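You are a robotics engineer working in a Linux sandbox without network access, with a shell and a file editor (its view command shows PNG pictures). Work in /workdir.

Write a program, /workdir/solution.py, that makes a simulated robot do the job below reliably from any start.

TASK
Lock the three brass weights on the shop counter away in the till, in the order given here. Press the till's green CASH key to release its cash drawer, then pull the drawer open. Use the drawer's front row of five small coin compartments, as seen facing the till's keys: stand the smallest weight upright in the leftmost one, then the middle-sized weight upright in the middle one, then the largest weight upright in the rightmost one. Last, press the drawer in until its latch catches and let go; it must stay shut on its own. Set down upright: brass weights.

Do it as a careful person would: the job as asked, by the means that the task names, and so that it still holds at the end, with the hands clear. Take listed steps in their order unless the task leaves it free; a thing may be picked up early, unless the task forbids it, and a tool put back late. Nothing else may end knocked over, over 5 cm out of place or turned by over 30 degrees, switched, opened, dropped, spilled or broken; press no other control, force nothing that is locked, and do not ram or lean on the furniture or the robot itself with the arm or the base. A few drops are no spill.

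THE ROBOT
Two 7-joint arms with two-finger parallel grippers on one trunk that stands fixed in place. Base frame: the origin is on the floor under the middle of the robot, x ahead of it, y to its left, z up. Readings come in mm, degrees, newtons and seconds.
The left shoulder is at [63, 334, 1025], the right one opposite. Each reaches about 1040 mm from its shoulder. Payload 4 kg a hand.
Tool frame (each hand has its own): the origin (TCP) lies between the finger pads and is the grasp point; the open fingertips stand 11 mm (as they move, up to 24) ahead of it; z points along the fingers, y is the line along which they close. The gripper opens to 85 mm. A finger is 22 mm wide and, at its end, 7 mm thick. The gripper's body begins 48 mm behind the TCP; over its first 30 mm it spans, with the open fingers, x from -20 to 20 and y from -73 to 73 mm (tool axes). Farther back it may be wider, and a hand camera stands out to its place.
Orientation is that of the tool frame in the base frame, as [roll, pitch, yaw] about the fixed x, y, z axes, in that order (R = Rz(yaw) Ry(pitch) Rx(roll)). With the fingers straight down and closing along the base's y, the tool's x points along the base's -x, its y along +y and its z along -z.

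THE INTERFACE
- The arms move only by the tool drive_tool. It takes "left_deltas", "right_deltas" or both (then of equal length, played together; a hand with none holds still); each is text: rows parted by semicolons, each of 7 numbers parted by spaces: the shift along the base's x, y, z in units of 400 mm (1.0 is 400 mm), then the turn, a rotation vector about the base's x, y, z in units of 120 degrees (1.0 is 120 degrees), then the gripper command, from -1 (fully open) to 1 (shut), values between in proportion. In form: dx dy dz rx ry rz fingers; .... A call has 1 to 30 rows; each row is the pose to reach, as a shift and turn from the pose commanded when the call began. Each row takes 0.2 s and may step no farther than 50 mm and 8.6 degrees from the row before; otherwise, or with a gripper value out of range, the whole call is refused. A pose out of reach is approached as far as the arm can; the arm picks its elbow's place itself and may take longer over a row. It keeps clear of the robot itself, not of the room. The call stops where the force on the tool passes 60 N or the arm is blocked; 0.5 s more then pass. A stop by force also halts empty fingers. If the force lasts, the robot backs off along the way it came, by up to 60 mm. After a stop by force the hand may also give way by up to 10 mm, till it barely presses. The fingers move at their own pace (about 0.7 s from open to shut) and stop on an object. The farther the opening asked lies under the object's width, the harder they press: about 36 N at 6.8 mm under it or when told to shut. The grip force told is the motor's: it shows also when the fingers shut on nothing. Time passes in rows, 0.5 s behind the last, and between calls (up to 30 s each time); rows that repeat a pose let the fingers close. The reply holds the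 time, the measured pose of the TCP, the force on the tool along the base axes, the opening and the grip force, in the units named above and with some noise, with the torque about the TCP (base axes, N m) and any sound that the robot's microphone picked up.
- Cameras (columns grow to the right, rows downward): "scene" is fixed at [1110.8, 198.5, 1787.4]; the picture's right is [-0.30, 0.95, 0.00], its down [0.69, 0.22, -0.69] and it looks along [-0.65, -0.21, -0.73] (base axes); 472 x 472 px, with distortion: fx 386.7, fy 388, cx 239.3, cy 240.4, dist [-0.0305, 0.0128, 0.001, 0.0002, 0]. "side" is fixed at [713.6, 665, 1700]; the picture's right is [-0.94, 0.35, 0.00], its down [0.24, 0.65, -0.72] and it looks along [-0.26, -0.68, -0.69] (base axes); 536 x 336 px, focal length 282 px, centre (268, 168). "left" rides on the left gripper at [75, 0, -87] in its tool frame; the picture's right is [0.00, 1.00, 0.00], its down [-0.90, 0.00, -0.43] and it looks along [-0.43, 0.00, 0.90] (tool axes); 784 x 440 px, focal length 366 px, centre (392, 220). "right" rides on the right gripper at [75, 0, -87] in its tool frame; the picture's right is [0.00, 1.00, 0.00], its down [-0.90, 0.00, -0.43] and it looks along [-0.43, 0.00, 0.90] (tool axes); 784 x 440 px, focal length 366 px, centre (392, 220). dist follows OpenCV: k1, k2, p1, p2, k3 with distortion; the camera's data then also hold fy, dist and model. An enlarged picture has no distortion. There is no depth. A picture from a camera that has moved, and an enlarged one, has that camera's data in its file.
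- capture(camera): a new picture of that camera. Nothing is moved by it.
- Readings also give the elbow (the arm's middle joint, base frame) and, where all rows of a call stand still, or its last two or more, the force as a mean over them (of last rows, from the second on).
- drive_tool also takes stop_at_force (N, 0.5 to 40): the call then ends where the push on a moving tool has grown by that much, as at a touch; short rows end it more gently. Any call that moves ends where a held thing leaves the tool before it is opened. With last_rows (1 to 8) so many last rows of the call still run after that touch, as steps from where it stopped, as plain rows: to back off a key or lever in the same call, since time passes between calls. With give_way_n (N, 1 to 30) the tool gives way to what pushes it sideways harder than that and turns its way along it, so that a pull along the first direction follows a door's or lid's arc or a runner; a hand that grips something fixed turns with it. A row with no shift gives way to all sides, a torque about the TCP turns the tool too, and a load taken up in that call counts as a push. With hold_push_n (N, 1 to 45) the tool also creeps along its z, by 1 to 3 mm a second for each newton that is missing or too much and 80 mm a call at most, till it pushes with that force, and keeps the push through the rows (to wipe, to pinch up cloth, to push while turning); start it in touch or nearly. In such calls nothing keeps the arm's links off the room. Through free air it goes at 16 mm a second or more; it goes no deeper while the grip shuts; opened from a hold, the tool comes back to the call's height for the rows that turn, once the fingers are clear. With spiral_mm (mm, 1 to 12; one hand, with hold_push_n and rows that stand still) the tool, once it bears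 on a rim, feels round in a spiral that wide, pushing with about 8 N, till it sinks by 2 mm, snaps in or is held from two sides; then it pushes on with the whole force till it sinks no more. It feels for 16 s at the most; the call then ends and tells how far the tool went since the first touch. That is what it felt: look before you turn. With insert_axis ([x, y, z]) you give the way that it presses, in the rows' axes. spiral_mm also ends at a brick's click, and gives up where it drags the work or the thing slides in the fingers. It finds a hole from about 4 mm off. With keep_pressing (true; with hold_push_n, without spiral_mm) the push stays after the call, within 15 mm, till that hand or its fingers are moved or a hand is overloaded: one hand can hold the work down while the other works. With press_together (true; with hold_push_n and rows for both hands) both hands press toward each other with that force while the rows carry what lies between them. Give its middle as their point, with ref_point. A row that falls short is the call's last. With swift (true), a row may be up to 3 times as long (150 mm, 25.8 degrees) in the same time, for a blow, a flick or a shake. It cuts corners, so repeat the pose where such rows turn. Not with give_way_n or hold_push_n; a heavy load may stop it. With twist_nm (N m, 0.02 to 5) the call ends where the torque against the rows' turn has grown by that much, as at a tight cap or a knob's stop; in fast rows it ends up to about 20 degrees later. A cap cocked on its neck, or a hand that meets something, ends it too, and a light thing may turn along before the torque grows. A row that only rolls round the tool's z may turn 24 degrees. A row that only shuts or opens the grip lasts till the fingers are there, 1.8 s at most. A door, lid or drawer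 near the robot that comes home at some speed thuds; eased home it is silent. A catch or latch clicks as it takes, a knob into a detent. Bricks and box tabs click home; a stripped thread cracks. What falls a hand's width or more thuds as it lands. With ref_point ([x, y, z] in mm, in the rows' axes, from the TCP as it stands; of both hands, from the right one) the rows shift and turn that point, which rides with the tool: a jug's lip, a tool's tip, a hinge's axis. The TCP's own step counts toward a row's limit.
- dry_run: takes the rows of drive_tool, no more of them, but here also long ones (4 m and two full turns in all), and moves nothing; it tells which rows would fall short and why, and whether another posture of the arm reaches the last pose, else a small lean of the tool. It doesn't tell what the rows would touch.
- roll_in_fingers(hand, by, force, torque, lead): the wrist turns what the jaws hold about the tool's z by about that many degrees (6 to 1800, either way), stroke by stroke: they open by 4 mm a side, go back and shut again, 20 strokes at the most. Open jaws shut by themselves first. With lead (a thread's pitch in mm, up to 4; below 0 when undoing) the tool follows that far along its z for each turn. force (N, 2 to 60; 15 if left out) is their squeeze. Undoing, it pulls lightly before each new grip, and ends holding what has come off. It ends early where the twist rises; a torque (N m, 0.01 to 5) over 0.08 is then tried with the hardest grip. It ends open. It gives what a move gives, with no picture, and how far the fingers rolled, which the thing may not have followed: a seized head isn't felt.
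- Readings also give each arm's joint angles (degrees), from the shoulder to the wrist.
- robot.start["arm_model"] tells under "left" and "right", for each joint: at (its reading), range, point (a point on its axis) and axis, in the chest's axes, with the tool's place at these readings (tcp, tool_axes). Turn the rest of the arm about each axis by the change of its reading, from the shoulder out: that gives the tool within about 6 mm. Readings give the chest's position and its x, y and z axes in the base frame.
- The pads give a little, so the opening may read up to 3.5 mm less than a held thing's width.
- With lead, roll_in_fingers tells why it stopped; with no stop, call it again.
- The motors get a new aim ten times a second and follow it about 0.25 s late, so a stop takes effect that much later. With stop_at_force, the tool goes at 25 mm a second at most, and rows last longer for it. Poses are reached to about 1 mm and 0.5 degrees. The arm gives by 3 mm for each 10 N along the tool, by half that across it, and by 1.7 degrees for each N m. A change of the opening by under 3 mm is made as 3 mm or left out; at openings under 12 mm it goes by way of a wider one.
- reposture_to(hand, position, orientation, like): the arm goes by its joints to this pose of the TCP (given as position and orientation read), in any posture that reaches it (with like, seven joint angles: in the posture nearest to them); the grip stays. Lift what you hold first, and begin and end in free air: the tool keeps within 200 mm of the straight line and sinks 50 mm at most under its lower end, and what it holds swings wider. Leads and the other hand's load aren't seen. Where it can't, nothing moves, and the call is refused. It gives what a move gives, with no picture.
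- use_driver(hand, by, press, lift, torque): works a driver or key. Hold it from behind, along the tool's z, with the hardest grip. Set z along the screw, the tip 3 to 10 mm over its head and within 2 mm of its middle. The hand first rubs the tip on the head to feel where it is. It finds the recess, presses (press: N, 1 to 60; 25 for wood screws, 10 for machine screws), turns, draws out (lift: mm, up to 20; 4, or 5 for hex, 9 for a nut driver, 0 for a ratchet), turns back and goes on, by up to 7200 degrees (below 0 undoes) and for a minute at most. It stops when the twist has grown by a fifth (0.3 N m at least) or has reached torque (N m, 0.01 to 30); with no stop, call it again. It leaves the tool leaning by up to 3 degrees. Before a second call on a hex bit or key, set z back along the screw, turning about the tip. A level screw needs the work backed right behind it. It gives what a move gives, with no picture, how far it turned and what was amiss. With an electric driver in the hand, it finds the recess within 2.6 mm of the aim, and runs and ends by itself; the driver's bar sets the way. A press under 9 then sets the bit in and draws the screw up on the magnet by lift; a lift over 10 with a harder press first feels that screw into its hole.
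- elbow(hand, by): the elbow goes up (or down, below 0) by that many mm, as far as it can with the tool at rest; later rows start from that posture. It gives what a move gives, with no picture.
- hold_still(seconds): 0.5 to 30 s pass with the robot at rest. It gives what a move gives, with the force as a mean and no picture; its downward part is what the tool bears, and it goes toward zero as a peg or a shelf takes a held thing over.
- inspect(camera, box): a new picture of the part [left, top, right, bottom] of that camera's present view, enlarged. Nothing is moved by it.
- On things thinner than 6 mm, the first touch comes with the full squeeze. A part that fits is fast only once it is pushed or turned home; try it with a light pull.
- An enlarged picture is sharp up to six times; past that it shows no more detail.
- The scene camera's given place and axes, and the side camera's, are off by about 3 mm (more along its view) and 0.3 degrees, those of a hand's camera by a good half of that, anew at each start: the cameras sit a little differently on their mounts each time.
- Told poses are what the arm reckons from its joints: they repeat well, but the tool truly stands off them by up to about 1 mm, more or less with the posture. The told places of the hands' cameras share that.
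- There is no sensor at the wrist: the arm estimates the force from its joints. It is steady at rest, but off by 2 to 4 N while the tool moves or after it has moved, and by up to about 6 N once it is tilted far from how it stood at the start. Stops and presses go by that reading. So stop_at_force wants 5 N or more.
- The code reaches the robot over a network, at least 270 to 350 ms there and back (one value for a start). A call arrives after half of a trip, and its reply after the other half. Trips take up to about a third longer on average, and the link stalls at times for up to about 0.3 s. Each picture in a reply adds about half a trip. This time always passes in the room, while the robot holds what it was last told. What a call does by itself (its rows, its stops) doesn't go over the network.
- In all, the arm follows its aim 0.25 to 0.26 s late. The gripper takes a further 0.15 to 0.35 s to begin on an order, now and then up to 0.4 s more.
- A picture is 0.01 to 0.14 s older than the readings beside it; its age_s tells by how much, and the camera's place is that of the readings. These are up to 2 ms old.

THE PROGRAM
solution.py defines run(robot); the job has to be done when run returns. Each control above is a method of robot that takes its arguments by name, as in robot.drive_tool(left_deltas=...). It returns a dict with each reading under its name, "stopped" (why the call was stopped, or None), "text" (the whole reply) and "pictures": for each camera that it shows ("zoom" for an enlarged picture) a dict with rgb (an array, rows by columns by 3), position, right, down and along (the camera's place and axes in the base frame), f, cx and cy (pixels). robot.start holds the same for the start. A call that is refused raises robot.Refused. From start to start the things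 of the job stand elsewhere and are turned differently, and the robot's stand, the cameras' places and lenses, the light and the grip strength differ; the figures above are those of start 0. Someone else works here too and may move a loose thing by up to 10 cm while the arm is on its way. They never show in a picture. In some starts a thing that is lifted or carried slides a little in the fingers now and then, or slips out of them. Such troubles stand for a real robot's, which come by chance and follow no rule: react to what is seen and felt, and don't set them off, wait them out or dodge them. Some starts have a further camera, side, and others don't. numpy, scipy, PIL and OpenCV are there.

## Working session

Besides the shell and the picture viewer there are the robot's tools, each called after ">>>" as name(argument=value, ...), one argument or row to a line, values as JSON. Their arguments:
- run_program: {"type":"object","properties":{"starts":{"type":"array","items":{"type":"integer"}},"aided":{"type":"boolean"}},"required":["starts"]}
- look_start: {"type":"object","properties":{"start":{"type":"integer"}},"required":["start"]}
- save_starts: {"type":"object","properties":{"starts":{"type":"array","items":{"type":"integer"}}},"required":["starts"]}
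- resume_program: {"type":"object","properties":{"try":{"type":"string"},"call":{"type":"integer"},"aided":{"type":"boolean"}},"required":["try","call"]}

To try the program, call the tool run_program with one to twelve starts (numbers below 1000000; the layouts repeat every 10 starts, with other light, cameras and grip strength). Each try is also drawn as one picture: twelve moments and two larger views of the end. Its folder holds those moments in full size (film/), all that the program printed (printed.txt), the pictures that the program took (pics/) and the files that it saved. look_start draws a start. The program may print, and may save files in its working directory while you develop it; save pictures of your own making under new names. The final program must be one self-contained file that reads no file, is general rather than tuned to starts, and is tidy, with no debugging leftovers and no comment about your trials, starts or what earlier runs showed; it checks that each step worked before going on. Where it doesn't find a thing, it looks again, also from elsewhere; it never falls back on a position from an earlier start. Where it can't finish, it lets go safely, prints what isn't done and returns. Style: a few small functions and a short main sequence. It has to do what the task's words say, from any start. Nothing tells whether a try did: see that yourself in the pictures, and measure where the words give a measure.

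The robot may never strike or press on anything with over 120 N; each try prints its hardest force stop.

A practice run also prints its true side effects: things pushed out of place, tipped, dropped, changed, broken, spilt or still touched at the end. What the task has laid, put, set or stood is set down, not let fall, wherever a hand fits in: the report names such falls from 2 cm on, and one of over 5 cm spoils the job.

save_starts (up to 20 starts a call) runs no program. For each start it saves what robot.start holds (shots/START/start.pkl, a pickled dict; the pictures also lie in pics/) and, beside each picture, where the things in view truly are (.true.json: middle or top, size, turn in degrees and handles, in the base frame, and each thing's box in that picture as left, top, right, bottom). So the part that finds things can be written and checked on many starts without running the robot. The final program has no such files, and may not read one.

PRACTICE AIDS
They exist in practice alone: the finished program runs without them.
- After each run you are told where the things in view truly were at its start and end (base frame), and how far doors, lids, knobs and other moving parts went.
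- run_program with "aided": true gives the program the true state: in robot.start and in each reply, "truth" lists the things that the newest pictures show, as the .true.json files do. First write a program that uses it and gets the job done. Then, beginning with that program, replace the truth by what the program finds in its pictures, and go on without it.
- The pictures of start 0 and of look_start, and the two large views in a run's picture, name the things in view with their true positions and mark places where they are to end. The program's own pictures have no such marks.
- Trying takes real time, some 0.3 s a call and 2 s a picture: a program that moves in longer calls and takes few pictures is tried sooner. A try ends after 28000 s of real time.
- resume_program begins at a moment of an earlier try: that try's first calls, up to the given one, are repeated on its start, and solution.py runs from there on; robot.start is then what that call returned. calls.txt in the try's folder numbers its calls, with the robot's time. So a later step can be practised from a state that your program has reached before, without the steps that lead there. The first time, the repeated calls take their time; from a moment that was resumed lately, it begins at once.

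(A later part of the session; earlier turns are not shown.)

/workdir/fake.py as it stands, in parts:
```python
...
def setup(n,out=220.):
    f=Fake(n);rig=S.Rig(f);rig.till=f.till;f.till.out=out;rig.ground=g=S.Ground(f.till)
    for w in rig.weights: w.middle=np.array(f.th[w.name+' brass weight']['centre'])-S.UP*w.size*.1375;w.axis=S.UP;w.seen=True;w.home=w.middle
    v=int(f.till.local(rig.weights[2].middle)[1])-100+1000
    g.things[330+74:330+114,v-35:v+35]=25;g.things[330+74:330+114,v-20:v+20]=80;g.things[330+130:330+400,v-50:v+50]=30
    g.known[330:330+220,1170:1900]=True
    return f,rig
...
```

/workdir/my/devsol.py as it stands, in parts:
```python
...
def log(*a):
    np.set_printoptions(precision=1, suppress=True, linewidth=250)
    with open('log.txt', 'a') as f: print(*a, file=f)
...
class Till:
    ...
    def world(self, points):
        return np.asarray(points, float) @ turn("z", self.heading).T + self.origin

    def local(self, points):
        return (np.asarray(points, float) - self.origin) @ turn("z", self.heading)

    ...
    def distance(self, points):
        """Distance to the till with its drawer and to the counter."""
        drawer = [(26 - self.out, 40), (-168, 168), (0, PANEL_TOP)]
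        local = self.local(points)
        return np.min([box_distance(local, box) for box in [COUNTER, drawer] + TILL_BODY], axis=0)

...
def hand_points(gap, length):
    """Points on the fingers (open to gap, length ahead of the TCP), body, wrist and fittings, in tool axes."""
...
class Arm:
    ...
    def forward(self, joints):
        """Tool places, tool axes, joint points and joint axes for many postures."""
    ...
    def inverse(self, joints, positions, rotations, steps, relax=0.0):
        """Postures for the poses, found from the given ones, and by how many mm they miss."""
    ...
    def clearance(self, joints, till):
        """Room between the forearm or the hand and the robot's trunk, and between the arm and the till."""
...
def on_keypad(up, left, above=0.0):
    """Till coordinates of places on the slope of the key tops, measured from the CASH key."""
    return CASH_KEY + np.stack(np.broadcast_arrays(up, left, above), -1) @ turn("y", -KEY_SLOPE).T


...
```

View /workdir/runs/027_start79/film.png

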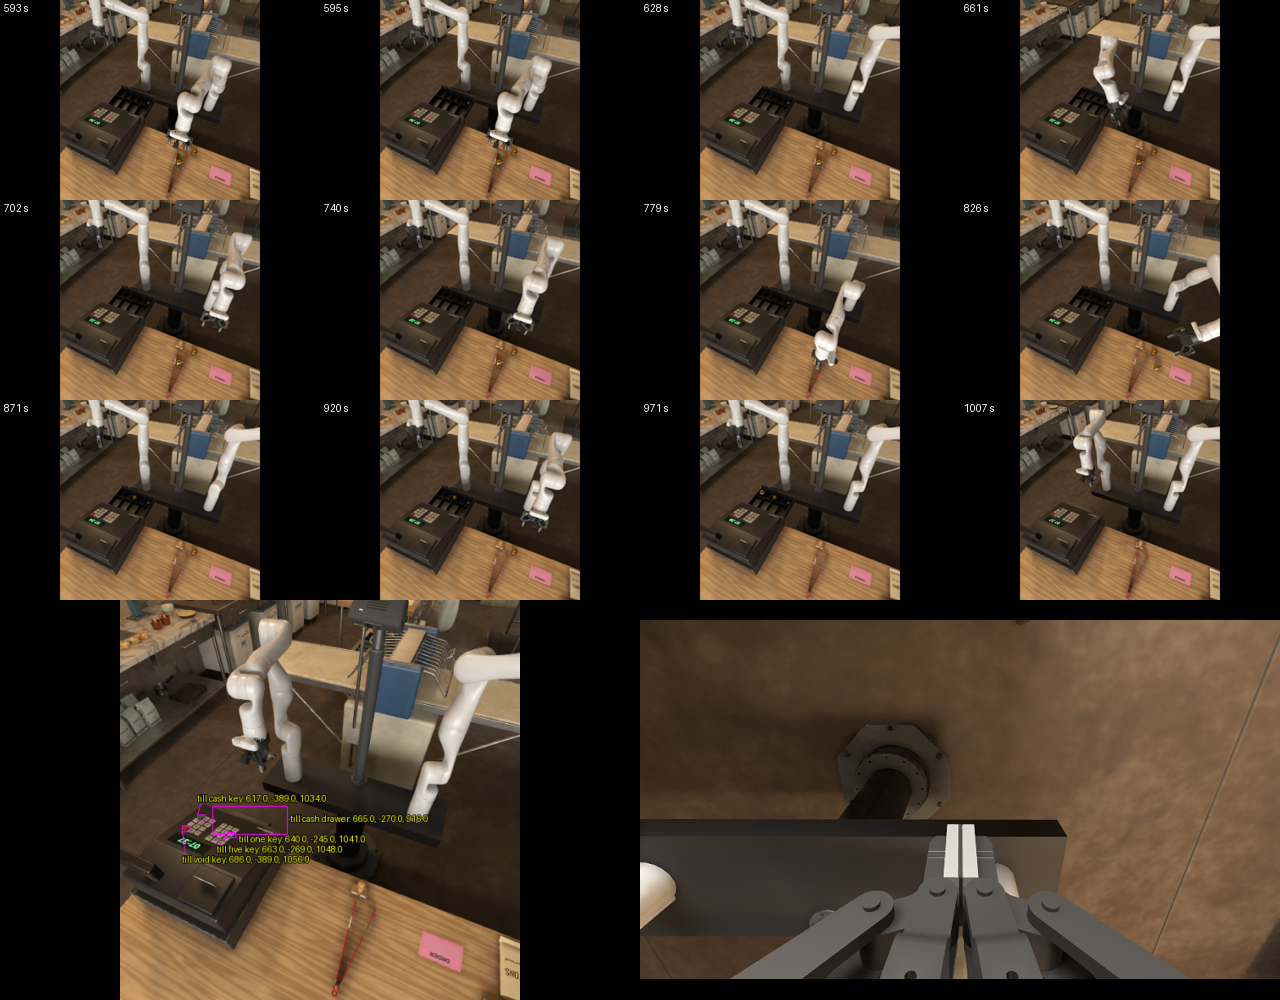

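```bash
cd /workdir; head -5 runs/027_start79/calls.txt; sed -n 186,225p runs/027_start79/calls.txt | tr '\n' ';'; cat > t_sweep.py <<'E'
from fake import *
import re
run,n=sys.argv[1],int(sys.argv[2]);f,rig=setup(n);A={a.hand:a for a in rig.arms};T=rig.till
q={h:a.joints for h,a in A.items()};pos={}
H=S.hand_points(85,11);keys=T.world(S.on_keypad(*np.mgrid[0:73:24,0:145:24].reshape(2,-1)))
for l in open(f'runs/{run}/log.txt'):
    m=re.match(r'  drive (\w+) \d+ \[(.*?)\]',l)
    if m: pos[m[1]]=np.array(m[2].split(),float)
    m=re.match(r'  repose (\w+) \[(.*?)\] \[(.*?)\] \[(.*?)\] (.*) (\S+)$',l)
    if m:
        h=m[1];a=A[h];q1=np.array(m[3].split(),float);q0=q[h]
        if h in pos: q0=a.inverse(q0[None],pos[h][None],a.forward(q0[None])[1],30)[0][0]
        J=q0+np.linspace(0,1,41)[:,None]*(q1-q0);t,R,P,_=a.forward(J);pts=t[:,None]+H@R.mT
        d=T.distance(pts).min(1);dk=np.linalg.norm(pts[:,:,None]-keys,axis=-1).min((1,2));k=d.argmin()
        print(m[6],h,T.local(t[0]).round(),'->',T.local(t[-1]).round(),'till',round(d.min()),'at',T.local(t[k]).round(),'keys',round(dk.min()),'lowest',round(T.local(t)[:,2].min()),'links',round(a.clearance(J,T).min()))
        q[h]=q1;pos.pop(h,None)
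E
python t_sweep.py 027_start79 9
```

```text
1 8.8 s reposture_to
2 17.6 s reposture_to
3 17.9 s capture
4 26.4 s reposture_to
5 26.8 s capture
186 587.8 s drive_tool;187 589.1 s drive_tool;188 590.7 s drive_tool;189 591.1 s capture;190 593.2 s drive_tool;191 593.6 s capture;192 594.2 s capture;193 594.8 s capture;194 595.3 s capture;195 600.3 s drive_tool;196 601.7 s reposture_to;197 604.7 s reposture_to;198 605.1 s capture;199 615.5 s reposture_to;200 615.8 s capture;201 619.4 s reposture_to;202 619.8 s capture;203 627.8 s reposture_to;204 631.7 s reposture_to;205 632.0 s capture;206 644.4 s reposture_to;207 644.8 s capture;208 651.0 s reposture_to;209 651.4 s capture;210 659.9 s reposture_to;211 661.2 s drive_tool;212 661.6 s capture;213 663.6 s drive_tool;214 663.9 s capture;215 682.9 s reposture_to;216 690.2 s reposture_to;217 691.8 s drive_tool;218 692.2 s capture;219 694.2 s drive_tool;220 694.5 s capture;221 701.9 s drive_tool;222 703.9 s reposture_to;223 705.6 s drive_tool;224 706.0 s capture;225 708.2 s drive_tool;601.7 right [-252. -354.  380.] -> [-296. -349.  380.] till 317 at [-252. -354.  380.] keys 459 lowest 380 links 144
604.7 left [110. 468. 241.] -> [123.  10. 290.] till 93 at [123.  10. 290.] keys 101 lowest 241 links -36
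615.5 left [123.  10. 290.] -> [ 73. -23. 274.] till 63 at [102.  -4. 246.] keys 70 lowest 246 links 125
619.4 left [ 73. -23. 274.] -> [ 73. -22. 273.] till 93 at [ 73. -22. 273.] keys 100 lowest 273 links 125
627.8 left [ 73. -22. 273.] -> [-297.  890.  380.] till 93 at [ 73. -22. 273.] keys 100 lowest 273 links 92
631.7 right [-296. -349.  380.] -> [100. -27. 294.] till 117 at [100. -27. 294.] keys 123 lowest 294 links 130
644.4 right [100. -27. 294.] -> [100. -67. 294.] till 103 at [213. -80. 423.] keys 123 lowest 294 links 130
651.0 right [100. -67. 294.] -> [120. -75. 300.] till 112 at [120. -75. 300.] keys 124 lowest 294 links 163
659.9 right [120. -75. 300.] -> [ 70. 325. 229.] till 64 at [125. 174. 252.] keys 95 lowest 229 links 89
682.9 right [117. 247. 228.] -> [-296. -350.  380.] till 85 at [117. 247. 228.] keys 188 lowest 228 links 129
690.2 left [-297.  890.  380.] -> [-34. 538. 229.] till 230 at [-34. 538. 229.] keys 478 lowest 229 links 147
703.9 left [ 14. 615. 230.] -> [ 82. 512. 229.] till 215 at [ 82. 512. 229.] keys 430 lowest 229 links 155
723.9 left [129. 435. 231.] -> [-195.  166.  229.] till 122 at [-195.  166.  229.] keys 257 lowest 226 links 61
739.7 left [-148.  242.  230.] -> [ 61. 544. 229.] till 143 at [-148.  242.  230.] keys 304 lowest 222 links 94
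767.3 left [108. 467. 230.] -> [145. 506. 229.] till 216 at [120. 475. 232.] keys 386 lowest 229 links 149
803.4 left [132. 619. 229.] -> [ 52. 658. 230.] till 216 at [ 52. 658. 230.] keys 557 lowest 229 links 184
825.8 left [100. 582. 229.] -> [119. 642. 229.] till 174 at [ 98. 597. 200.] keys 496 lowest 199 links 186
871.4 left [-192.    8.  229.] -> [-296.  890.  380.] till 106 at [-25. 139. 248.] keys 189 lowest 229 links 1
874.5 right [-296. -350.  380.] -> [-273.  -42.  230.] till 150 at [-273.  -42.  230.] keys 348 lowest 230 links 83
892.1 right [-225.   33.  229.] -> [-296. -350.  381.] till 135 at [-225.   33.  229.] keys 299 lowest 229 links 73
899.0 left [-296.  890.  380.] -> [-35. 536. 229.] till 231 at [-35. 536. 229.] keys 476 lowest 229 links 131
925.5 left [ 12. 613. 230.] -> [ 42. 583. 230.] till 201 at [ 18. 596. 218.] keys 534 lowest 218 links 169
971.0 left [-193. -118.  229.] -> [-296.  890.  379.] till 123 at [ 27. 100. 278.] keys 143 lowest 229 links 60
974.0 right [-296. -350.  381.] -> [-274.  -88.  229.] till 150 at [-274.  -88.  229.] keys 359 lowest 229 links 83
987.2 right [-226. -165.  229.] -> [-315.    1.  230.] till 135 at [-226. -165.  229.] keys 319 lowest 229 links 93
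```

```bash
cd /workdir; printf 'def run(robot):\n    print(robot.start["text"][-900:])\n' > solution.py
```

```text
(no output)
```

>>> resume_program(
  try="027_start79",
  call=215,
)

```text
start 79: the program ran to its end; ended at 683 s after 0 calls; force stops 0; side effects: weight tipped; till key one was pressed out of turn; middle brass weight was let fall 4 cm into its place; picture: runs/028_start79/film.png
truly, at the start (base frame, mm): till cash key middle [617.0, -389.0, 1034.0], slid to -0.0 (shut 0.0, open 2.0); till cash drawer middle [665.0, -270.0, 916.0], slid to 0.0 (shut 0.0, open 300.0); small brass weight middle [620.0, 105.0, 897.0], turned 90.0 degrees; middle brass weight middle [600.0, 395.0, 902.0], turned 90.0 degrees; large brass weight middle [600.0, 305.0, 910.0], turned 90.0 degrees; rubber stamp middle [590.0, 205.0, 919.0], turned 90.0 degrees; order card middle [670.0, 495.0, 881.0], turned -90.0 degrees
truly, at the end (base frame, mm): till cash key middle [617.0, -389.0, 1034.0], slid to -0.0 (shut 0.0, open 2.0); till cash drawer middle [446.0, -270.0, 916.0], slid to 218.8 (shut 0.0, open 300.0); small brass weight middle [366.0, -145.0, 920.0], turned 92.0 degrees; left till coin slot top [364.0, -145.0, 903.0], turned -90.0 degrees; middle brass weight middle [697.0, 240.0, 895.0], turned 32.0 degrees; third till coin slot top [364.0, -270.0, 903.0], turned -90.0 degrees; large brass weight middle [600.0, 305.0, 910.0], turned 90.0 degrees; right till coin slot top [364.0, -395.0, 903.0], turned -90.0 degrees
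truly, parts that move: till cash key slides from 0 (shut) to 2 (open) mm: -0 at the start, -0 to -0 on the way, -0 at the end; till cash drawer slides from 0 (shut) to 300 (open) mm: 0 at the start, 0 to 218.8 on the way, 218.8 at the end; shop counter fourth drawer slides from 0 (shut) to 340 (open) mm: 0 at the start, 0 to 0 on the way, 0 at the end; till one key slides from 0 (shut) to 2 (open) mm: -0 at the start, -0 to -0 on the way, -0 at the end; till five key slides from 0 (shut) to 2 (open) mm: -0 at the start, -0 to -0 on the way, -0 at the end; till void key slides from 0 (shut) to 2 (open) mm: -0 at the start, -0 to -0 on the way, -0 at the end
time: 682.9
left_position: [199.7, 619.8, 1259.8]
left_orientation: [173.0, 7.2, -165.4]
left_contact_force: [-1.6, -1.0, 0.5]
left_torque: [0.21, -0.13, -0.09]
left_finger_gap: 85.2
left_finger_force: 0.0
left_joint angles: [-6.8, -7.1, 49.0, 71.9, 6.1, 102.6, -137.2]
left_elbow: [12.1, 332.0, 1443.0]
right_position: [199.4, -620.2, 1260.0]
right_orientation: [-179.7, -10.2, -59.9]
right_contact_force: [2.7, -0.4, -1.1]
right_torque: [-0.08, 0.38, 0.19]
right_finger_gap: 85.2
right_finger_force: 0.0
right_joint angles: [-57.7, -3.3, 7.3, 70.9, -0.8, 102.3, 4.9]
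right_elbow: [42.8, -313.2, 1445.0]
chest position: [-0.1, 0.0, 1024.7]
chest axes: [[1.0, 0.0, 0.0], [0.0, 1.0, 0.0], [0.0, 0.0, 1.0]]
heard: click
```

```bash
cd /workdir; cp old/clean_v3.py solution.py; export OMP_NUM_THREADS=1 OPENBLAS_NUM_THREADS=1; cat > t_sweep.py <<'E'
from fake import *
import re,collections
H=S.hand_points(85,11)[::2];C=collections.Counter();rigs={};MOVES=[]
for d in sorted(sum((glob.glob(f'runs/{p}*') for p in sys.argv[1:]),[])):
    n=int(d.split('start')[1])%10
    if n not in rigs: rigs[n]=setup(n)[1]
    rig=rigs[n];A={a.hand:a for a in rig.arms};T=rig.till;q={h:a.joints for h,a in A.items()};pos={};t_prev=0
    for l in open(d+'/log.txt'):
        m=re.match(r'  drive (\w+) \d+ \[(.*?)\]',l)
        if m: pos[m[1]]=np.array(m[2].split(),float)
        if l.startswith('refused'): C['refused']+=1
        if l.startswith('PLAN'): dirty=True
        m=re.match(r'  repose (\w+) \[(.*?)\] \[(.*?)\] \[(.*?)\] (.*) (\S+)$',l)
        if m:
            h=m[1];a=A[h];q1=np.array(m[3].split(),float);q0=q[h]
            if h in pos: q0=a.inverse(q0[None],pos[h][None],a.forward(q0[None])[1],30)[0][0]
            J=q0+np.linspace(0,1,41)[:,None]*(q1-q0);t,R,P,_=a.forward(J);pts=t[:,None]+H@R.mT
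            e=t[-1]-t[0];s=np.clip((t-t[0])@e/(e@e+1e-9),0,1);dev=np.linalg.norm(t-t[0]-s[:,None]*e,axis=1).max();sink=min(t[0,2],t[-1,2])-t[:,2].min()
            dd=T.distance(pts).min();line=T.distance(t[0]+np.linspace(0,1,20)[:,None]*e).min();own=a.clearance(J,None).min()
            C['all']+=1;MOVES.append((n,h,q0,q1))
            if dev>180 or sink>40 or dd<35 or own<0:
                C['wild']+=1;print(d[5:],m[6],h,T.local(t[0]).round(),T.local(t[-1]).round(),'j6',round(q0[5]),round(q1[5]),'dev',round(dev),'sink',round(sink),'till',round(dd),'line',round(line),'own',round(own))
            q[h]=q1;pos.pop(h,None)
print(C);pickle.dump(MOVES,open('my/moves.pkl','wb'))
E
timeout 570 python t_sweep.py 024 019 > my/sweep.txt; tail -1 my/sweep.txt; grep -v start63 my/sweep.txt | cut -c1-150 | head -70
```

```text
Counter({'all': 687, 'wild': 130, 'refused': 2})
019_start33 38.0 left [  4.  10. 329.] [-346.  839.  379.] j6 85 102 dev 272 sink 0 till 163 line 198 own 84
019_start33 54.1 right [ 95. -22. 291.] [ 95. -64. 291.] j6 67 -57 dev 271 sink 0 till 106 line 132 own 128
019_start33 73.4 right [115. -72. 297.] [  84. -123.  263.] j6 -92 78 dev 393 sink 0 till 79 line 110 own 192
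019_start33 93.9 right [  84. -123.  262.] [-52.   2. 229.] j6 77 -92 dev 337 sink 9 till 30 line 109 own 41
019_start33 126.3 right [-106.  -14.  230.] [-98.  -0. 229.] j6 -96 87 dev 346 sink 24 till 37 line 143 own 28
019_start33 175.2 right [ 11. 282. 230.] [-347. -400.  380.] j6 75 102 dev 205 sink 0 till 99 line 143 own 68
019_start33 548.5 left [-192. -118.  230.] [-346.  840.  380.] j6 66 102 dev 348 sink 0 till 114 line 144 own 86
019_start40 38.8 left [ 93.  -3. 285.] [-346.  790.  380.] j6 66 102 dev 260 sink 0 till 97 line 127 own 108
019_start40 84.7 right [  84. -121.  264.] [-41.  11. 230.] j6 78 97 dev 88 sink 62 till 20 line 111 own 55
019_start40 119.7 left [-346.  790.  380.] [-98.   7. 230.] j6 102 88 dev 242 sink 0 till 115 line 144 own 96
019_start40 424.6 left [-146.   -9.  231.] [-346.  790.  379.] j6 84 102 dev 250 sink 0 till 120 line 145 own 103
019_start41 44.6 left [ 67. -22. 268.] [-396.  840.  380.] j6 66 102 dev 297 sink 0 till 91 line 119 own 126
019_start41 84.2 right [  85. -121.  263.] [-51.  92. 230.] j6 82 91 dev 90 sink 61 till 23 line 110 own 57
019_start41 112.3 right [-105.   77.  230.] [-97.  -0. 231.] j6 93 90 dev 72 sink 57 till 51 line 144 own 26
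019_start41 184.1 right [  0. 268. 231.] [-396. -400.  380.] j6 77 103 dev 195 sink 0 till 106 line 143 own 102
019_start41 225.7 left [-190.  132.  230.] [-396.  840.  380.] j6 63 102 dev 214 sink 0 till 130 line 144 own 44
019_start41 421.6 left [-194.  -10.  229.] [-396.  841.  380.] j6 71 102 dev 289 sink 0 till 129 line 143 own 45
019_start42 38.9 left [ 98.  -4. 280.] [-297.  790.  380.] j6 63 102 dev 257 sink 0 till 91 line 121 own 66
019_start42 84.4 right [  84. -120.  262.] [-41. 101. 228.] j6 74 106 dev 79 sink 57 till 10 line 109 own 64
019_start42 118.5 left [-297.  790.  380.] [-98. 125. 229.] j6 102 94 dev 193 sink 0 till 120 line 143 own 54
019_start42 369.5 left [-185.    5.  230.] [-297.  790.  379.] j6 82 102 dev 265 sink 0 till 129 line 144 own 18
019_start42 489.9 left [-140.   -8.  229.] [-296.  790.  379.] j6 80 102 dev 250 sink 0 till 111 line 143 own 78
019_start43 38.2 left [  7.   7. 325.] [-346.  840.  381.] j6 85 103 dev 274 sink 0 till 159 line 194 own 86
019_start43 53.1 right [ 99. -24. 288.] [ 98. -66. 288.] j6 65 -57 dev 267 sink 0 till 103 line 128 own 121
019_start43 75.0 right [118. -75. 294.] [  85. -121.  263.] j6 -92 77 dev 391 sink 0 till 79 line 110 own 192
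019_start43 95.3 right [  85. -121.  263.] [-52.   3. 229.] j6 77 -92 dev 337 sink 9 till 30 line 109 own 39
019_start43 129.5 right [-106.  -13.  230.] [-98.   0. 230.] j6 -95 87 dev 347 sink 25 till 37 line 144 own 26
019_start43 178.6 right [ 10. 284. 231.] [-347. -400.  380.] j6 75 103 dev 207 sink 0 till 100 line 144 own 67
019_start43 427.4 left [-192. -118.  230.] [-346.  840.  380.] j6 61 103 dev 338 sink 0 till 127 line 144 own 67
019_start44 48.5 right [-843. -410.  380.] [ 71. -28. 267.] j6 102 52 dev 354 sink 0 till 95 line 117 own 86
019_start44 59.3 right [ 71. -28. 267.] [ 71. -69. 269.] j6 52 -48 dev 204 sink 0 till 95 line 117 own 86
019_start44 83.6 right [ 71. -69. 266.] [-843. -410.  381.] j6 -48 102 dev 567 sink 0 till 93 line 116 own 111
019_start44 111.7 right [-843. -410.  381.] [-64. -80. 228.] j6 102 -17 dev 401 sink 114 till 42 line 142 own 133
019_start44 140.7 right [-114.  -70.  230.] [-843. -410.  379.] j6 -24 103 dev 397 sink 125 till 30 line 144 own 136
019_start44 652.5 left [-184.    9.  229.] [-269.  -41.  230.] j6 88 88 dev 105 sink 0 till 128 line 143 own -9
019_start45 36.8 left [ 87.  -3. 284.] [-346.  790.  380.] j6 66 102 dev 259 sink 0 till 98 line 128 own 103
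019_start45 81.2 right [  82. -122.  262.] [-43.  11. 231.] j6 77 97 dev 88 sink 63 till 21 line 109 own 52
019_start45 116.1 left [-346.  790.  380.] [-101.    7.  232.] j6 102 88 dev 242 sink 0 till 118 line 146 own 96
019_start45 439.9 left [-149.   -8.  233.] [-347.  790.  380.] j6 85 103 dev 251 sink 0 till 123 line 147 own 90
019_start46 37.2 left [ 50.  68. 328.] [-396.  890.  380.] j6 52 102 dev 273 sink 0 till 144 line 182 own 84
019_start46 53.5 right [ 95. -30. 290.] [ 96. -74. 290.] j6 64 -64 dev 275 sink 0 till 108 line 131 own 162
019_start46 75.5 right [ 86. -80. 283.] [  86. -122.  263.] j6 -73 83 dev 369 sink 0 till 93 line 109 own 228
019_start46 93.6 right [  85. -123.  262.] [-39.  10. 228.] j6 82 88 dev 91 sink 64 till 26 line 108 own 74
019_start46 120.9 right [-96.  -9. 229.] [-96.  -1. 229.] j6 90 88 dev 93 sink 59 till 48 line 143 own 46
019_start46 171.1 right [ 14. 357. 229.] [-396. -350.  380.] j6 82 102 dev 220 sink 0 till 116 line 176 own 123
019_start46 310.6 left [-189.  127.  229.] [-397.  890.  381.] j6 87 103 dev 235 sink 0 till 131 line 143 own 69
019_start46 482.7 left [-185. -118.  228.] [-397.  890.  380.] j6 54 102 dev 372 sink 0 till 114 line 142 own 103
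019_start47 41.4 left [ 95.  -9. 281.] [-296.  790.  380.] j6 63 102 dev 259 sink 0 till 93 line 123 own 68
019_start47 66.1 right [105. -73. 293.] [ 79. -30. 278.] j6 84 -78 dev 373 sink 0 till 76 line 125 own 118
019_start47 79.9 right [ 79. -30. 278.] [  83. -122.  263.] j6 -78 74 dev 353 sink 0 till 85 line 110 own 118
019_start47 102.4 right [  83. -122.  264.] [-41. 100. 229.] j6 75 -104 dev 372 sink 0 till 53 line 111 own 60
019_start47 137.9 right [-99.  82. 231.] [-296. -450.  380.] j6 -106 103 dev 517 sink 2 till 1 line 145 own 33
019_start47 142.1 left [-296.  790.  380.] [-99. 124. 230.] j6 102 94 dev 192 sink 0 till 121 line 144 own 53
019_start47 458.2 left [-145.   -8.  230.] [-297.  790.  380.] j6 80 102 dev 254 sink 0 till 112 line 144 own 74
019_start48 43.5 right [-893. -360.  380.] [ 60. -53. 258.] j6 102 26 dev 345 sink 0 till 98 line 113 own 130
019_start48 67.1 right [ -0. -82. 321.] [-894. -359.  380.] j6 71 102 dev 267 sink 0 till 160 line 191 own 137
019_start48 92.1 left [  85. -102.  263.] [-71. -46. 231.] j6 85 -86 dev 358 sink 0 till 76 line 109 own 50
019_start48 126.2 left [-119.  -46.  231.] [-99.  -1. 232.] j6 -91 91 dev 336 sink 14 till 76 line 145 own 40
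019_start48 450.5 left [-191. -118.  232.] [-273.  -88.  231.] j6 66 92 dev 202 sink 0 till 130 line 146 own -34
019_start49 13.2 left [-122.  606.  249.] [ 80. -22. 272.] j6 103 52 dev 194 sink 0 till 97 line 120 own -25
019_start49 36.9 left [ 80. -18. 273.] [-296.  891.  380.] j6 70 102 dev 309 sink 0 till 90 line 120 own 98
019_start49 54.8 right [108. -22. 291.] [107. -65. 291.] j6 62 -58 dev 262 sink 0 till 94 line 128 own 139
019_start49 75.6 right [127. -74. 297.] [  84. -120.  264.] j6 -91 74 dev 384 sink 0 till 67 line 111 own 182
019_start49 96.0 right [  82. -121.  264.] [-40.  10. 232.] j6 74 -95 dev 347 sink 4 till 38 line 111 own 51
019_start49 129.7 right [-98.  -8. 233.] [-98.  63. 231.] j6 -98 86 dev 342 sink 13 till 45 line 145 own 46
019_start49 271.0 left [-191.  129.  231.] [-296.  890.  380.] j6 79 102 dev 254 sink 0 till 132 line 145 own 32
019_start49 447.7 left [-192. -117.  230.] [-296.  891.  380.] j6 65 102 dev 367 sink 0 till 124 line 144 own 60
024_start60 36.3 left [ 95.  -8. 272.] [-347.  790.  379.] j6 65 102 dev 263 sink 0 till 85 line 114 own 111
024_start60 55.5 right [ 95. -31. 280.] [ 96. -74. 281.] j6 69 -53 dev 265 sink 0 till 100 line 121 own 119
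024_start60 77.7 right [117. -83. 287.] [  84. -123.  261.] j6 -87 77 dev 380 sink 0 till 75 line 108 own 171
```

```bash
cd /workdir && ls && ls src && wc -l src/*.py && cat build.sh final.py
```

```text
brief.py
build.sh
devbuild.sh
devlib.py
fake.py
final.py
geo.py
lib.py
mkmaps.py
mont.py
my
old
pics
runs
short.py
shots
solution.py
src
start0
summ.py
t_79.py
t_col.py
t_dbg.py
t_ev.py
t_falls.py
t_fit.py
t_gl.py
t_grasp.py
t_hand.py
t_map.py
t_map79.py
t_maps.py
t_out.py
t_pairs.py
t_rec.py
t_replay.py
t_set.py
t_story.py
t_sweep.py
arms.py
carry.py
dev.py
drawer.py
drop.py
geometry.py
ground.py
head.py
looking.py
main.py
probe.py
r33.py
r52.py
r79.py
resume.py
see_till.py
see_weights.py
tail.py
   220 src/arms.py
   419 src/carry.py
    32 src/dev.py
   119 src/drawer.py
    25 src/drop.py
    66 src/geometry.py
   110 src/ground.py
    54 src/head.py
   137 src/looking.py
    41 src/main.py
    13 src/probe.py
     2 src/r33.py
     2 src/r52.py
     3 src/r79.py
    25 src/resume.py
   108 src/see_till.py
   312 src/see_weights.py
     4 src/tail.py
  1692 total
#!/bin/bash
# dev build: ./build.sh [drop.py]
cd /workdir/src && cat head.py dev.py geometry.py ground.py arms.py see_till.py see_weights.py looking.py drawer.py carry.py main.py tail.py $@ > ../solution.py
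"""Writes the clean single file."""
import re, sys
parts = "head geometry ground arms see_till see_weights looking drawer carry main".split()
texts = []
for p in parts:
    lines = [l for l in open(f'/workdir/src/{p}.py').read().split('\n') if not re.match(r'\s*log(_\w+)?\(', l)]
    texts.append('\n'.join(lines).strip('\n'))
out = '\n\n\n'.join(texts) + '\n'
compile(out, 'solution.py', 'exec')
assert not re.search(r'\blog_|(?<![.\w])log\(|TRUTH|truth|dbg', out)
open(sys.argv[1] if len(sys.argv) > 1 else '/workdir/solution.py', 'w').write(out)
print(len(out.split('\n')), 'lines')
```

```bash
cd /workdir && cat src/head.py src/geometry.py src/arms.py
```

```text
"""Lock three brass weights away in the till: open its drawer, stand them in their compartments, shut it."""
import contextlib
import functools
import itertools
from dataclasses import dataclass

import cv2
import numpy as np
from scipy import ndimage, sparse, spatial
from scipy.spatial.transform import Rotation

# The till's measures (mm). Its frame lies on the counter under the middle of the pull's front
# edge, with x into the till, y to the left of someone facing the keys, and z up.
# A box is given by its ranges in x, y and z.
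CASH_KEY = np.array([121.0, -119.0, 155.5])
KEY_SLOPE, KEY_PITCH = 17.5, 24.0
KEYPAD_MIDDLE = np.array([155.3, -47.0, 166.3])
PULL_GRIP_Z = 60.0
PANEL_X, PANEL_TOP = 31.0, 86.0
SLOT_X, SLOT_PITCH, SLOT_FLOOR = 85.0, 62.5, 23.0
BAY_X, BAY_PITCH = 185.0, 77.5
DRAWER_OUT, DRAWER_FAR_OUT = 220.0, 280.0
COUNTER = [(45, 700), (-1500, 1500), (-900, 0)]
TILL_BODY = [[(37, 440), (-179, 179), (0, 102)], [(260, 430), (-167, 167), (0, 230)], [(330, 430), (-167, 0), (0, 370)],
             *[[(x, 430), (-167, 167), (0, 138 + 0.35 * (x - 57))] for x in range(57, 260, 25)]]
DRAWER = [[(26, 400), (-165, 165), (0, SLOT_FLOOR)], [(0, 26), (-80, 80), (0, 72)],
          [(26, 36), (-170, 170), (0, PANEL_TOP)], [(36, 41), (-165, 165), (0, 70)],
          [(36, 400), (155, 165), (0, 70)], [(36, 400), (-165, -155), (0, 70)],
          [(128.5, 131.5), (-155, 155), (0, 66)],
          *[[(41, 129), (k * SLOT_PITCH - 1.3, k * SLOT_PITCH + 1.3), (0, 60)] for k in (-1.5, -0.5, 0.5, 1.5)],
          *[[(131, 400), (k * BAY_PITCH - 1.3, k * BAY_PITCH + 1.3), (0, 60)] for k in (-1, 0, 1)]]

# The robot's post, head and platform, in the base frame.
TRUNK = [[(-110, -40), (-35, 35), (0, 1450)], [(-140, 110), (-130, 130), (1430, 1650)],
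         [(-130, 180), (-470, 470), (0, 740)]]
# The camera, the wrist's head and the plug that stand out from a hand, in tool axes.
HAND_FITTINGS = [[(56, 97), (-17, 17), (-116, -78)], [(40, 84), (-49, 49), (-170, -138)],
                 [(-55, -32), (-15, 15), (-120, -80)]]

# The weights in the order of the job: name, diameter, and coin compartment counted from the left.
WEIGHTS = [("small", 25.1, 0), ("middle", 31.6, 2), ("large", 42.9, 4)]
# A weight's body, neck and knob: from, to and radius, as shares of its diameter.
WEIGHT_SHAPE = [(0.0, 0.955, 0.49), (0.955, 1.2, 0.17), (1.2, 1.375, 0.275)]
WEIGHT_LENGTH, WEIGHT_MIDDLE = 1.375, 0.55

WORK_DEPTH = 440.0  # how far back on the counter the weights are sought
FREE_AIR = 230.0  # height over the counter from which an arm may swing round
RELEASE = 7.0  # by how much the fingers open to let go
KEYPAD_MATCH = 0.6  # the least correlation that counts as the keypad
UNSEEN_HEIGHT = 85.0  # how tall a thing is feared where the counter has not been seen
NO_GRIP = 150.0  # the cost of a place where a weight can't be gripped
MOST_TRIES = 30  # for each weight


# ---------------------------------------------------------------- geometry

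UP = np.array([0.0, 0.0, 1.0])


class Unfinished(Exception):
    """A step could not be done."""


class OutOfReach(Unfinished):
    """No arm can make a move."""


def turn(axis, degrees):
    return Rotation.from_euler(axis, degrees, degrees=True).as_matrix()


def aim(heading, tilt, roll):
    """Axes with z pointing down, swung by tilt toward the heading, then rolled about z."""
    return turn("z", heading) @ turn("y", -tilt) @ np.diag([1.0, -1.0, -1.0]) @ turn("z", roll)


def angle_between(rotations, rotation):
    return np.degrees(np.arccos(np.clip(((rotations * rotation).sum((-2, -1)) - 1) / 2, -1, 1)))


def tip_length(gap):
    """How far the fingertips stand ahead of the TCP at this opening."""
    return np.sqrt(57.15 ** 2 - (gap / 2 - 5.5) ** 2) - 32.7


def box_distance(points, box):
    low, high = np.array(box, float).T
    outside = np.maximum(low - points, points - high)
    return np.linalg.norm(np.maximum(outside, 0), axis=-1) + np.minimum(outside.max(-1), 0)


class Till:
    """The till's frame, how far its drawer is out, and the stop where that is to be kept."""

    def __init__(self, origin, heading):
        self.origin, self.heading = np.array(origin, float), heading
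        self.out, self.stop = 0.0, DRAWER_OUT

    def world(self, points):
        return np.asarray(points, float) @ turn("z", self.heading).T + self.origin

    def local(self, points):
        return (np.asarray(points, float) - self.origin) @ turn("z", self.heading)

    def aim(self, heading, tilt, roll):
        return aim(self.heading + heading, tilt, roll)

    def slot(self, index):
        """Middle of a coin compartment's floor, counted from the left."""
        return self.world([SLOT_X - self.out, SLOT_PITCH * (2 - index), SLOT_FLOOR])

    def in_drawer(self, point):
        x, y, _ = self.local(point)
        return PANEL_X - self.out < x < PANEL_X + 10 and abs(y) < 165

    def distance(self, points):
        """Distance to the till with its drawer and to the counter."""
        drawer = [(26 - self.out, 40), (-168, 168), (0, PANEL_TOP)]
        local = self.local(points)
        return np.min([box_distance(local, box) for box in [COUNTER, drawer] + TILL_BODY], axis=0)


# ---------------------------------------------------------------- arms

class Arm:
    """One arm: its readings, its kinematics and its moves. A pose is (position, rotation) of the tool."""

    def __init__(self, robot, hand):
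        self.robot, self.hand, self.reading = robot, hand, robot.start
        self.side, self.grip, self.mount = 1 if hand == "left" else -1, -1.0, np.zeros(3)
        model = robot.start["arm_model"][hand]
        chest, chest_axes = robot.start["chest position"], np.array(robot.start["chest axes"])
        self.zero, (self.low, self.high) = np.array(model["at"]), np.array(model["range"]).T
        self.points, self.axes = model["point"] @ chest_axes + chest, model["axis"] @ chest_axes
        self.tcp, self.tool = model["tcp"] @ chest_axes + chest, (model["tool_axes"] @ chest_axes).T
        camera = robot.start["pictures"][hand]
        self.eye = (camera["position"] - self.position) @ self.rotation
        self.eye_axes = self.rotation.T @ np.c_[-camera["down"], camera["right"], camera["along"]]

    position = property(lambda self: np.array(self.reading[self.hand + "_position"], float))
    rotation = property(lambda self: turn("xyz", self.reading[self.hand + "_orientation"]))
    joints = property(lambda self: np.array(self.reading[self.hand + "_joint angles"], float))
    gap = property(lambda self: self.reading[self.hand + "_finger_gap"])

    def forward(self, joints):
        """Tool places, tool axes, joint points and joint axes for many postures."""
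        rotation, shift = np.tile(np.eye(3), (len(joints), 1, 1)), np.zeros((len(joints), 3))
        points, axes = [], []
        for point, axis, angles in zip(self.points, self.axes, (joints - self.zero).T):
            points.append(rotation @ point + shift)
            axes.append(rotation @ axis)
            rotation = rotation @ Rotation.from_rotvec(np.outer(angles, axis), degrees=True).as_matrix()
            shift = points[-1] - rotation @ point
        return rotation @ self.tcp + shift, rotation @ self.tool, np.stack(points, 1), np.stack(axes, 1)

    def inverse(self, joints, positions, rotations, steps, relax=0.0):
        """Postures for the poses, found from the given ones, and by how many mm they miss."""
        for _ in range(steps):
            tcp, tool, points, axes = self.forward(joints)
            error = np.c_[(positions - tcp) / 300, Rotation.from_matrix(rotations @ tool.mT).as_rotvec()]
            jacobian = np.concatenate([np.cross(axes, tcp[:, None] - points) / 300, axes], 2).mT
            solver = jacobian.mT @ np.linalg.inv(jacobian @ jacobian.mT + 1e-3 * np.eye(6))
            off_middle = (2 * joints - self.low - self.high) / (self.high - self.low)
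            centring = -relax * (off_middle ** 5 + off_middle * [0, 0, 2, 0, 0, 0, 0])
            step = centring + np.einsum("nij,nj->ni", solver, error - np.einsum("nij,nj->ni", jacobian, centring))
            step /= np.maximum(1, np.abs(step).max(1, keepdims=True) / 0.3)
            joints = np.clip(joints + np.degrees(step), self.low, self.high)
        return joints, 300 * np.linalg.norm(error, axis=1)

    def spare_reach(self, positions, rotations):
        """By how much the wrist is nearer to the shoulder than the arm is long."""
        wrists = positions - np.linalg.norm(self.tcp - self.points[5]) * rotations[..., 2]
        length = np.linalg.norm(np.diff(self.points[1:6:2], axis=0), axis=1).sum()
        return length - np.linalg.norm(wrists - self.points[1], axis=-1)

    def reaches(self, positions, rotations):
        return self.spare_reach(positions, rotations) > 8

    def clearance(self, joints, till):
        """Room between the forearm or the hand and the robot's trunk, and between the arm and the till."""
        tcp, tool, points, _ = self.forward(joints)
        elbow, wrist = points[:, 3], points[:, 5]
        links = [elbow + share * (wrist - elbow) for share in np.linspace(0, 1, 5)]
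        balls = np.stack(links + [tcp - back * tool[:, :, 2] for back in (230, 130, 40)] + [tcp + tool @ self.eye], 1)
        trunk = TRUNK + [[(10, 110), (-self.side * 330 - 50, -self.side * 330 + 50), (0, 1450)]]
        room = np.min([box_distance(balls, box) for box in trunk], axis=0)
        if till:
            room[:, :6] = np.minimum(room[:, :6], till.distance(balls[:, :6]))
        return (room - 50).min(1)

    def rate(self, positions, rotations, till):
        """For each path of poses: how comfortably the arm follows it, and from which posture."""
        seeds = [[0, 30, 0, 80, 0, bend, roll] for bend in (60, -60) for roll in (-110, 0, 110)]
        joints, count = np.tile(seeds + [self.joints], (len(positions), 1, 1)), len(seeds) + 1
        wrists = positions[:, 0] - 310 * rotations[:, 0, :, 2] - self.points[1]
        joints[:, :-1, 0] = np.degrees(np.arctan2(wrists[:, 1:2], wrists[:, :1])) * np.sign(self.axes[0, 2])
        positions, rotations = np.repeat(positions, count, 0), np.repeat(rotations, count, 0)
        first = joints = self.inverse(joints.reshape(-1, 7), positions[:, 0], rotations[:, 0], 30, relax=0.2)[0]
        comfort = np.full(len(joints), 25.0)
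        for k in range(positions.shape[1]):
            joints, miss = self.inverse(joints, positions[:, k], rotations[:, k], 12)
            first = first if k else joints
            margin = np.minimum(joints - self.low, self.high - joints).min(1)
            elbow_up = self.forward(joints)[2][:, 3, 2] > self.points[1, 2] + 80
            comfort = np.min([comfort, margin, self.clearance(joints, till)], axis=0)
            comfort[(miss > 2) | ~elbow_up] = -np.inf
        sweep = [self.clearance(self.joints + share * (first - self.joints), till) for share in np.linspace(0.1, 0.9, 9)]
        merit = comfort - np.abs(first - self.joints).max(1) / 40 - np.maximum(0, 60 - np.min(sweep, axis=0)) / 3
        merit = np.where(comfort > 4, merit, -np.inf).reshape(-1, count)
        return merit.max(1), first.reshape(-1, count, 7)[np.arange(len(merit)), merit.argmax(1)]

    def repose(self, pose, joints):
        """Go by the joints to a pose in free air. Tells whether the arm got there."""
        orientation = Rotation.from_matrix(pose[1]).as_euler("xyz", degrees=True)
        try:
            self.reading = self.robot.reposture_to(hand=self.hand, position=pose[0].tolist(),
                                                   orientation=orientation.tolist(), like=joints.tolist())
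        except self.robot.Refused:
            log('refused', repr(sys.exception()))
            return False
        log('  repose', self.hand, self.position, self.joints, joints, self.reading['stopped'], self.reading['time'])
        return np.linalg.norm(self.position - pose[0]) < 8

    def drive(self, shifts, spins, **options):
        """Play rows of shifts (mm) and rotation vectors (degrees). Tells whether they were cut short."""
        goal = self.position + shifts[-1]
        rows = np.c_[np.array(shifts) / 400, np.array(spins) / 120, np.full(len(shifts), self.grip)]
        text = "; ".join(" ".join(f"{value:.5f}" for value in row) for row in rows)
        self.reading = self.robot.drive_tool(**{self.hand + "_deltas": text}, **options)
        log_drive(self, len(rows))
        return bool(self.reading["stopped"]) or np.linalg.norm(self.position - goal) > 8

    def follow(self, shifts, turns, **options):
        """Play any number of shifts and turns from the commanded pose; the first of them is none."""
        for begin in range(0, len(shifts) - 1, 30):
            rows = slice(begin + 1, begin + 31)
            if self.drive(shifts[rows] - shifts[begin], (turns[rows] * turns[begin].inv()).as_rotvec(degrees=True),
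                          **options):
                return True
        return False

    def shift(self, shift, spin=(0, 0, 0), step=30.0, **options):
        """A straight move from the commanded pose, eased in and out. Tells whether it was cut short."""
        count = max(np.linalg.norm(shift) / step, np.linalg.norm(spin) / 5.0, 1)
        shares = np.linspace(0, 1, int(np.ceil(count)) + 2)
        shares = shares if "stop_at_force" in options else (1 - np.cos(np.pi * shares)) / 2
        return self.follow(np.outer(shares, shift), Rotation.from_rotvec(np.outer(shares, spin), degrees=True), **options)

    def approach(self, position, rotation=None, **options):
        """A straight move to a pose. Tells whether it was cut short."""
        rotation = self.rotation if rotation is None else rotation
        spin = Rotation.from_matrix(rotation @ self.rotation.T).as_rotvec(degrees=True)
        return self.shift(position - self.position, spin, **options)

    def move(self, position, rotation=None, **options):
        """A straight move that has to arrive."""
        self.approach(position, rotation, **options)
        if np.linalg.norm(self.position - position) > 6:
            raise Unfinished(f"the {self.hand} hand did not get to {np.round(position)}")

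    def set_gap(self, gap):
        grip, self.grip = self.grip, float(np.clip(1 - 2 * gap / 85, -1, 1))
        if grip != self.grip:
            self.drive(np.zeros((1, 3)), np.zeros((1, 3)))
            self.drive(np.zeros((2, 3)), np.zeros((2, 3)))

    def is_gripping(self):
        return self.gap > 42.5 * (1 - self.grip) + 3 and self.reading[self.hand + "_finger_force"] > 5

    def heard_click(self):
        return any(line.startswith("heard") and "click" in line for line in self.reading["text"].split("\n"))

    def viewpoint(self, target, camera_axes, distance, above=0.0):
        """The tool pose from which the hand camera sees the target, so many degrees above the picture's middle."""
        rotation = Rotation.from_matrix(camera_axes @ turn("y", -above) @ self.eye_axes.T).as_matrix()
        return target - distance * camera_axes[:, 2] - rotation @ self.eye, rotation

    def picture(self):
        return self.robot.capture(camera=self.hand)["pictures"][self.hand]


class Rig:
    """Both arms, of which one works while the other waits aside, and what is known of the room."""

    def __init__(self, robot):
        self.robot, self.till, self.ground = robot, None, None
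        self.arms, self.parked = [Arm(robot, "left"), Arm(robot, "right")], set()
        self.weights = [Weight(*entry) for entry in WEIGHTS]

    def free_air(self, position):
        """A place over this one from which an arm may swing round."""
        local = self.till.local(position)
        return position if local[2] > FREE_AIR - 10 else self.till.world([local[0] - 60, local[1], FREE_AIR])

    def rise(self, arm):
        if self.till and self.till.local(arm.position)[2] < FREE_AIR - 10:
            lift = max(0, 130 - self.till.local(arm.position)[2])
            if lift > 10:
                arm.shift(lift * UP)
            arm.approach(self.free_air(arm.position))

    def park(self, arm):
        if arm not in self.parked:
            self.rise(arm)
            spot = np.array([200.0, arm.side * 620.0, 1260.0])
            rotations = np.array([aim(arm.side * 60, 10, roll) for roll in range(0, 360, 45)])
            merits, postures = arm.rate(np.tile(spot, (8, 1, 1)), rotations[:, None], self.till)
            if not any(arm.repose((spot, rotations[k]), postures[k]) for k in np.argsort(-merits)[:3]):
                raise Unfinished(f"the {arm.hand} arm could not be moved aside")
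            self.parked.add(arm)

    def begin(self, costs, positions, rotations, arms=None):
        """Choose the best of some paths for either arm and bring that arm to its start: (arm, the path's index)."""
        costs, positions, rotations = np.array(costs, float), np.array(positions), np.array(rotations)
        queues = {arm: [k for k in np.argsort(costs) if arm.reaches(positions[k], rotations[k]).all()]
                  for arm in arms or self.arms}
        for first in range(0, 800, 200):
            ranked = []
            for arm, queue in queues.items():
                if batch := queue[first:first + 200]:
                    merits, postures = arm.rate(positions[batch], rotations[batch], self.till)
                    merits -= costs[batch] + 6 * (arm in self.parked)
                    ranked += [entry + (arm,) for entry in zip(merits, batch, postures) if np.isfinite(entry[0])]
            for _, k, posture, arm in sorted(ranked, key=lambda entry: -entry[0])[:4]:
                log('chosen', arm.hand, k, round(_, 1), round(costs[k], 1), len(ranked), [len(q) for q in queues.values()])
                for other in self.arms:
                    self.rise(other) if other is arm else self.park(other)
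                self.parked.discard(arm)
                if arm.repose((positions[k, 0], rotations[k, 0]), posture):
                    return arm, k
        raise OutOfReach("no arm reaches there")

    def begin_path(self, options, arms=None):
        """As begin, for options (cost, tool axes, places); gives the arm and the poses after the start."""
        if not options:
            raise OutOfReach("there is no room for the hand")
        costs, tools, places = zip(*options)
        places = np.array([[self.free_air(path[0]), *path] for path in places])
        arm, k = self.begin(costs, places, np.repeat(np.array(tools)[:, None], places.shape[1], 1), arms)
        return arm, [(place, tools[k]) for place in places[k, 1:]]
```

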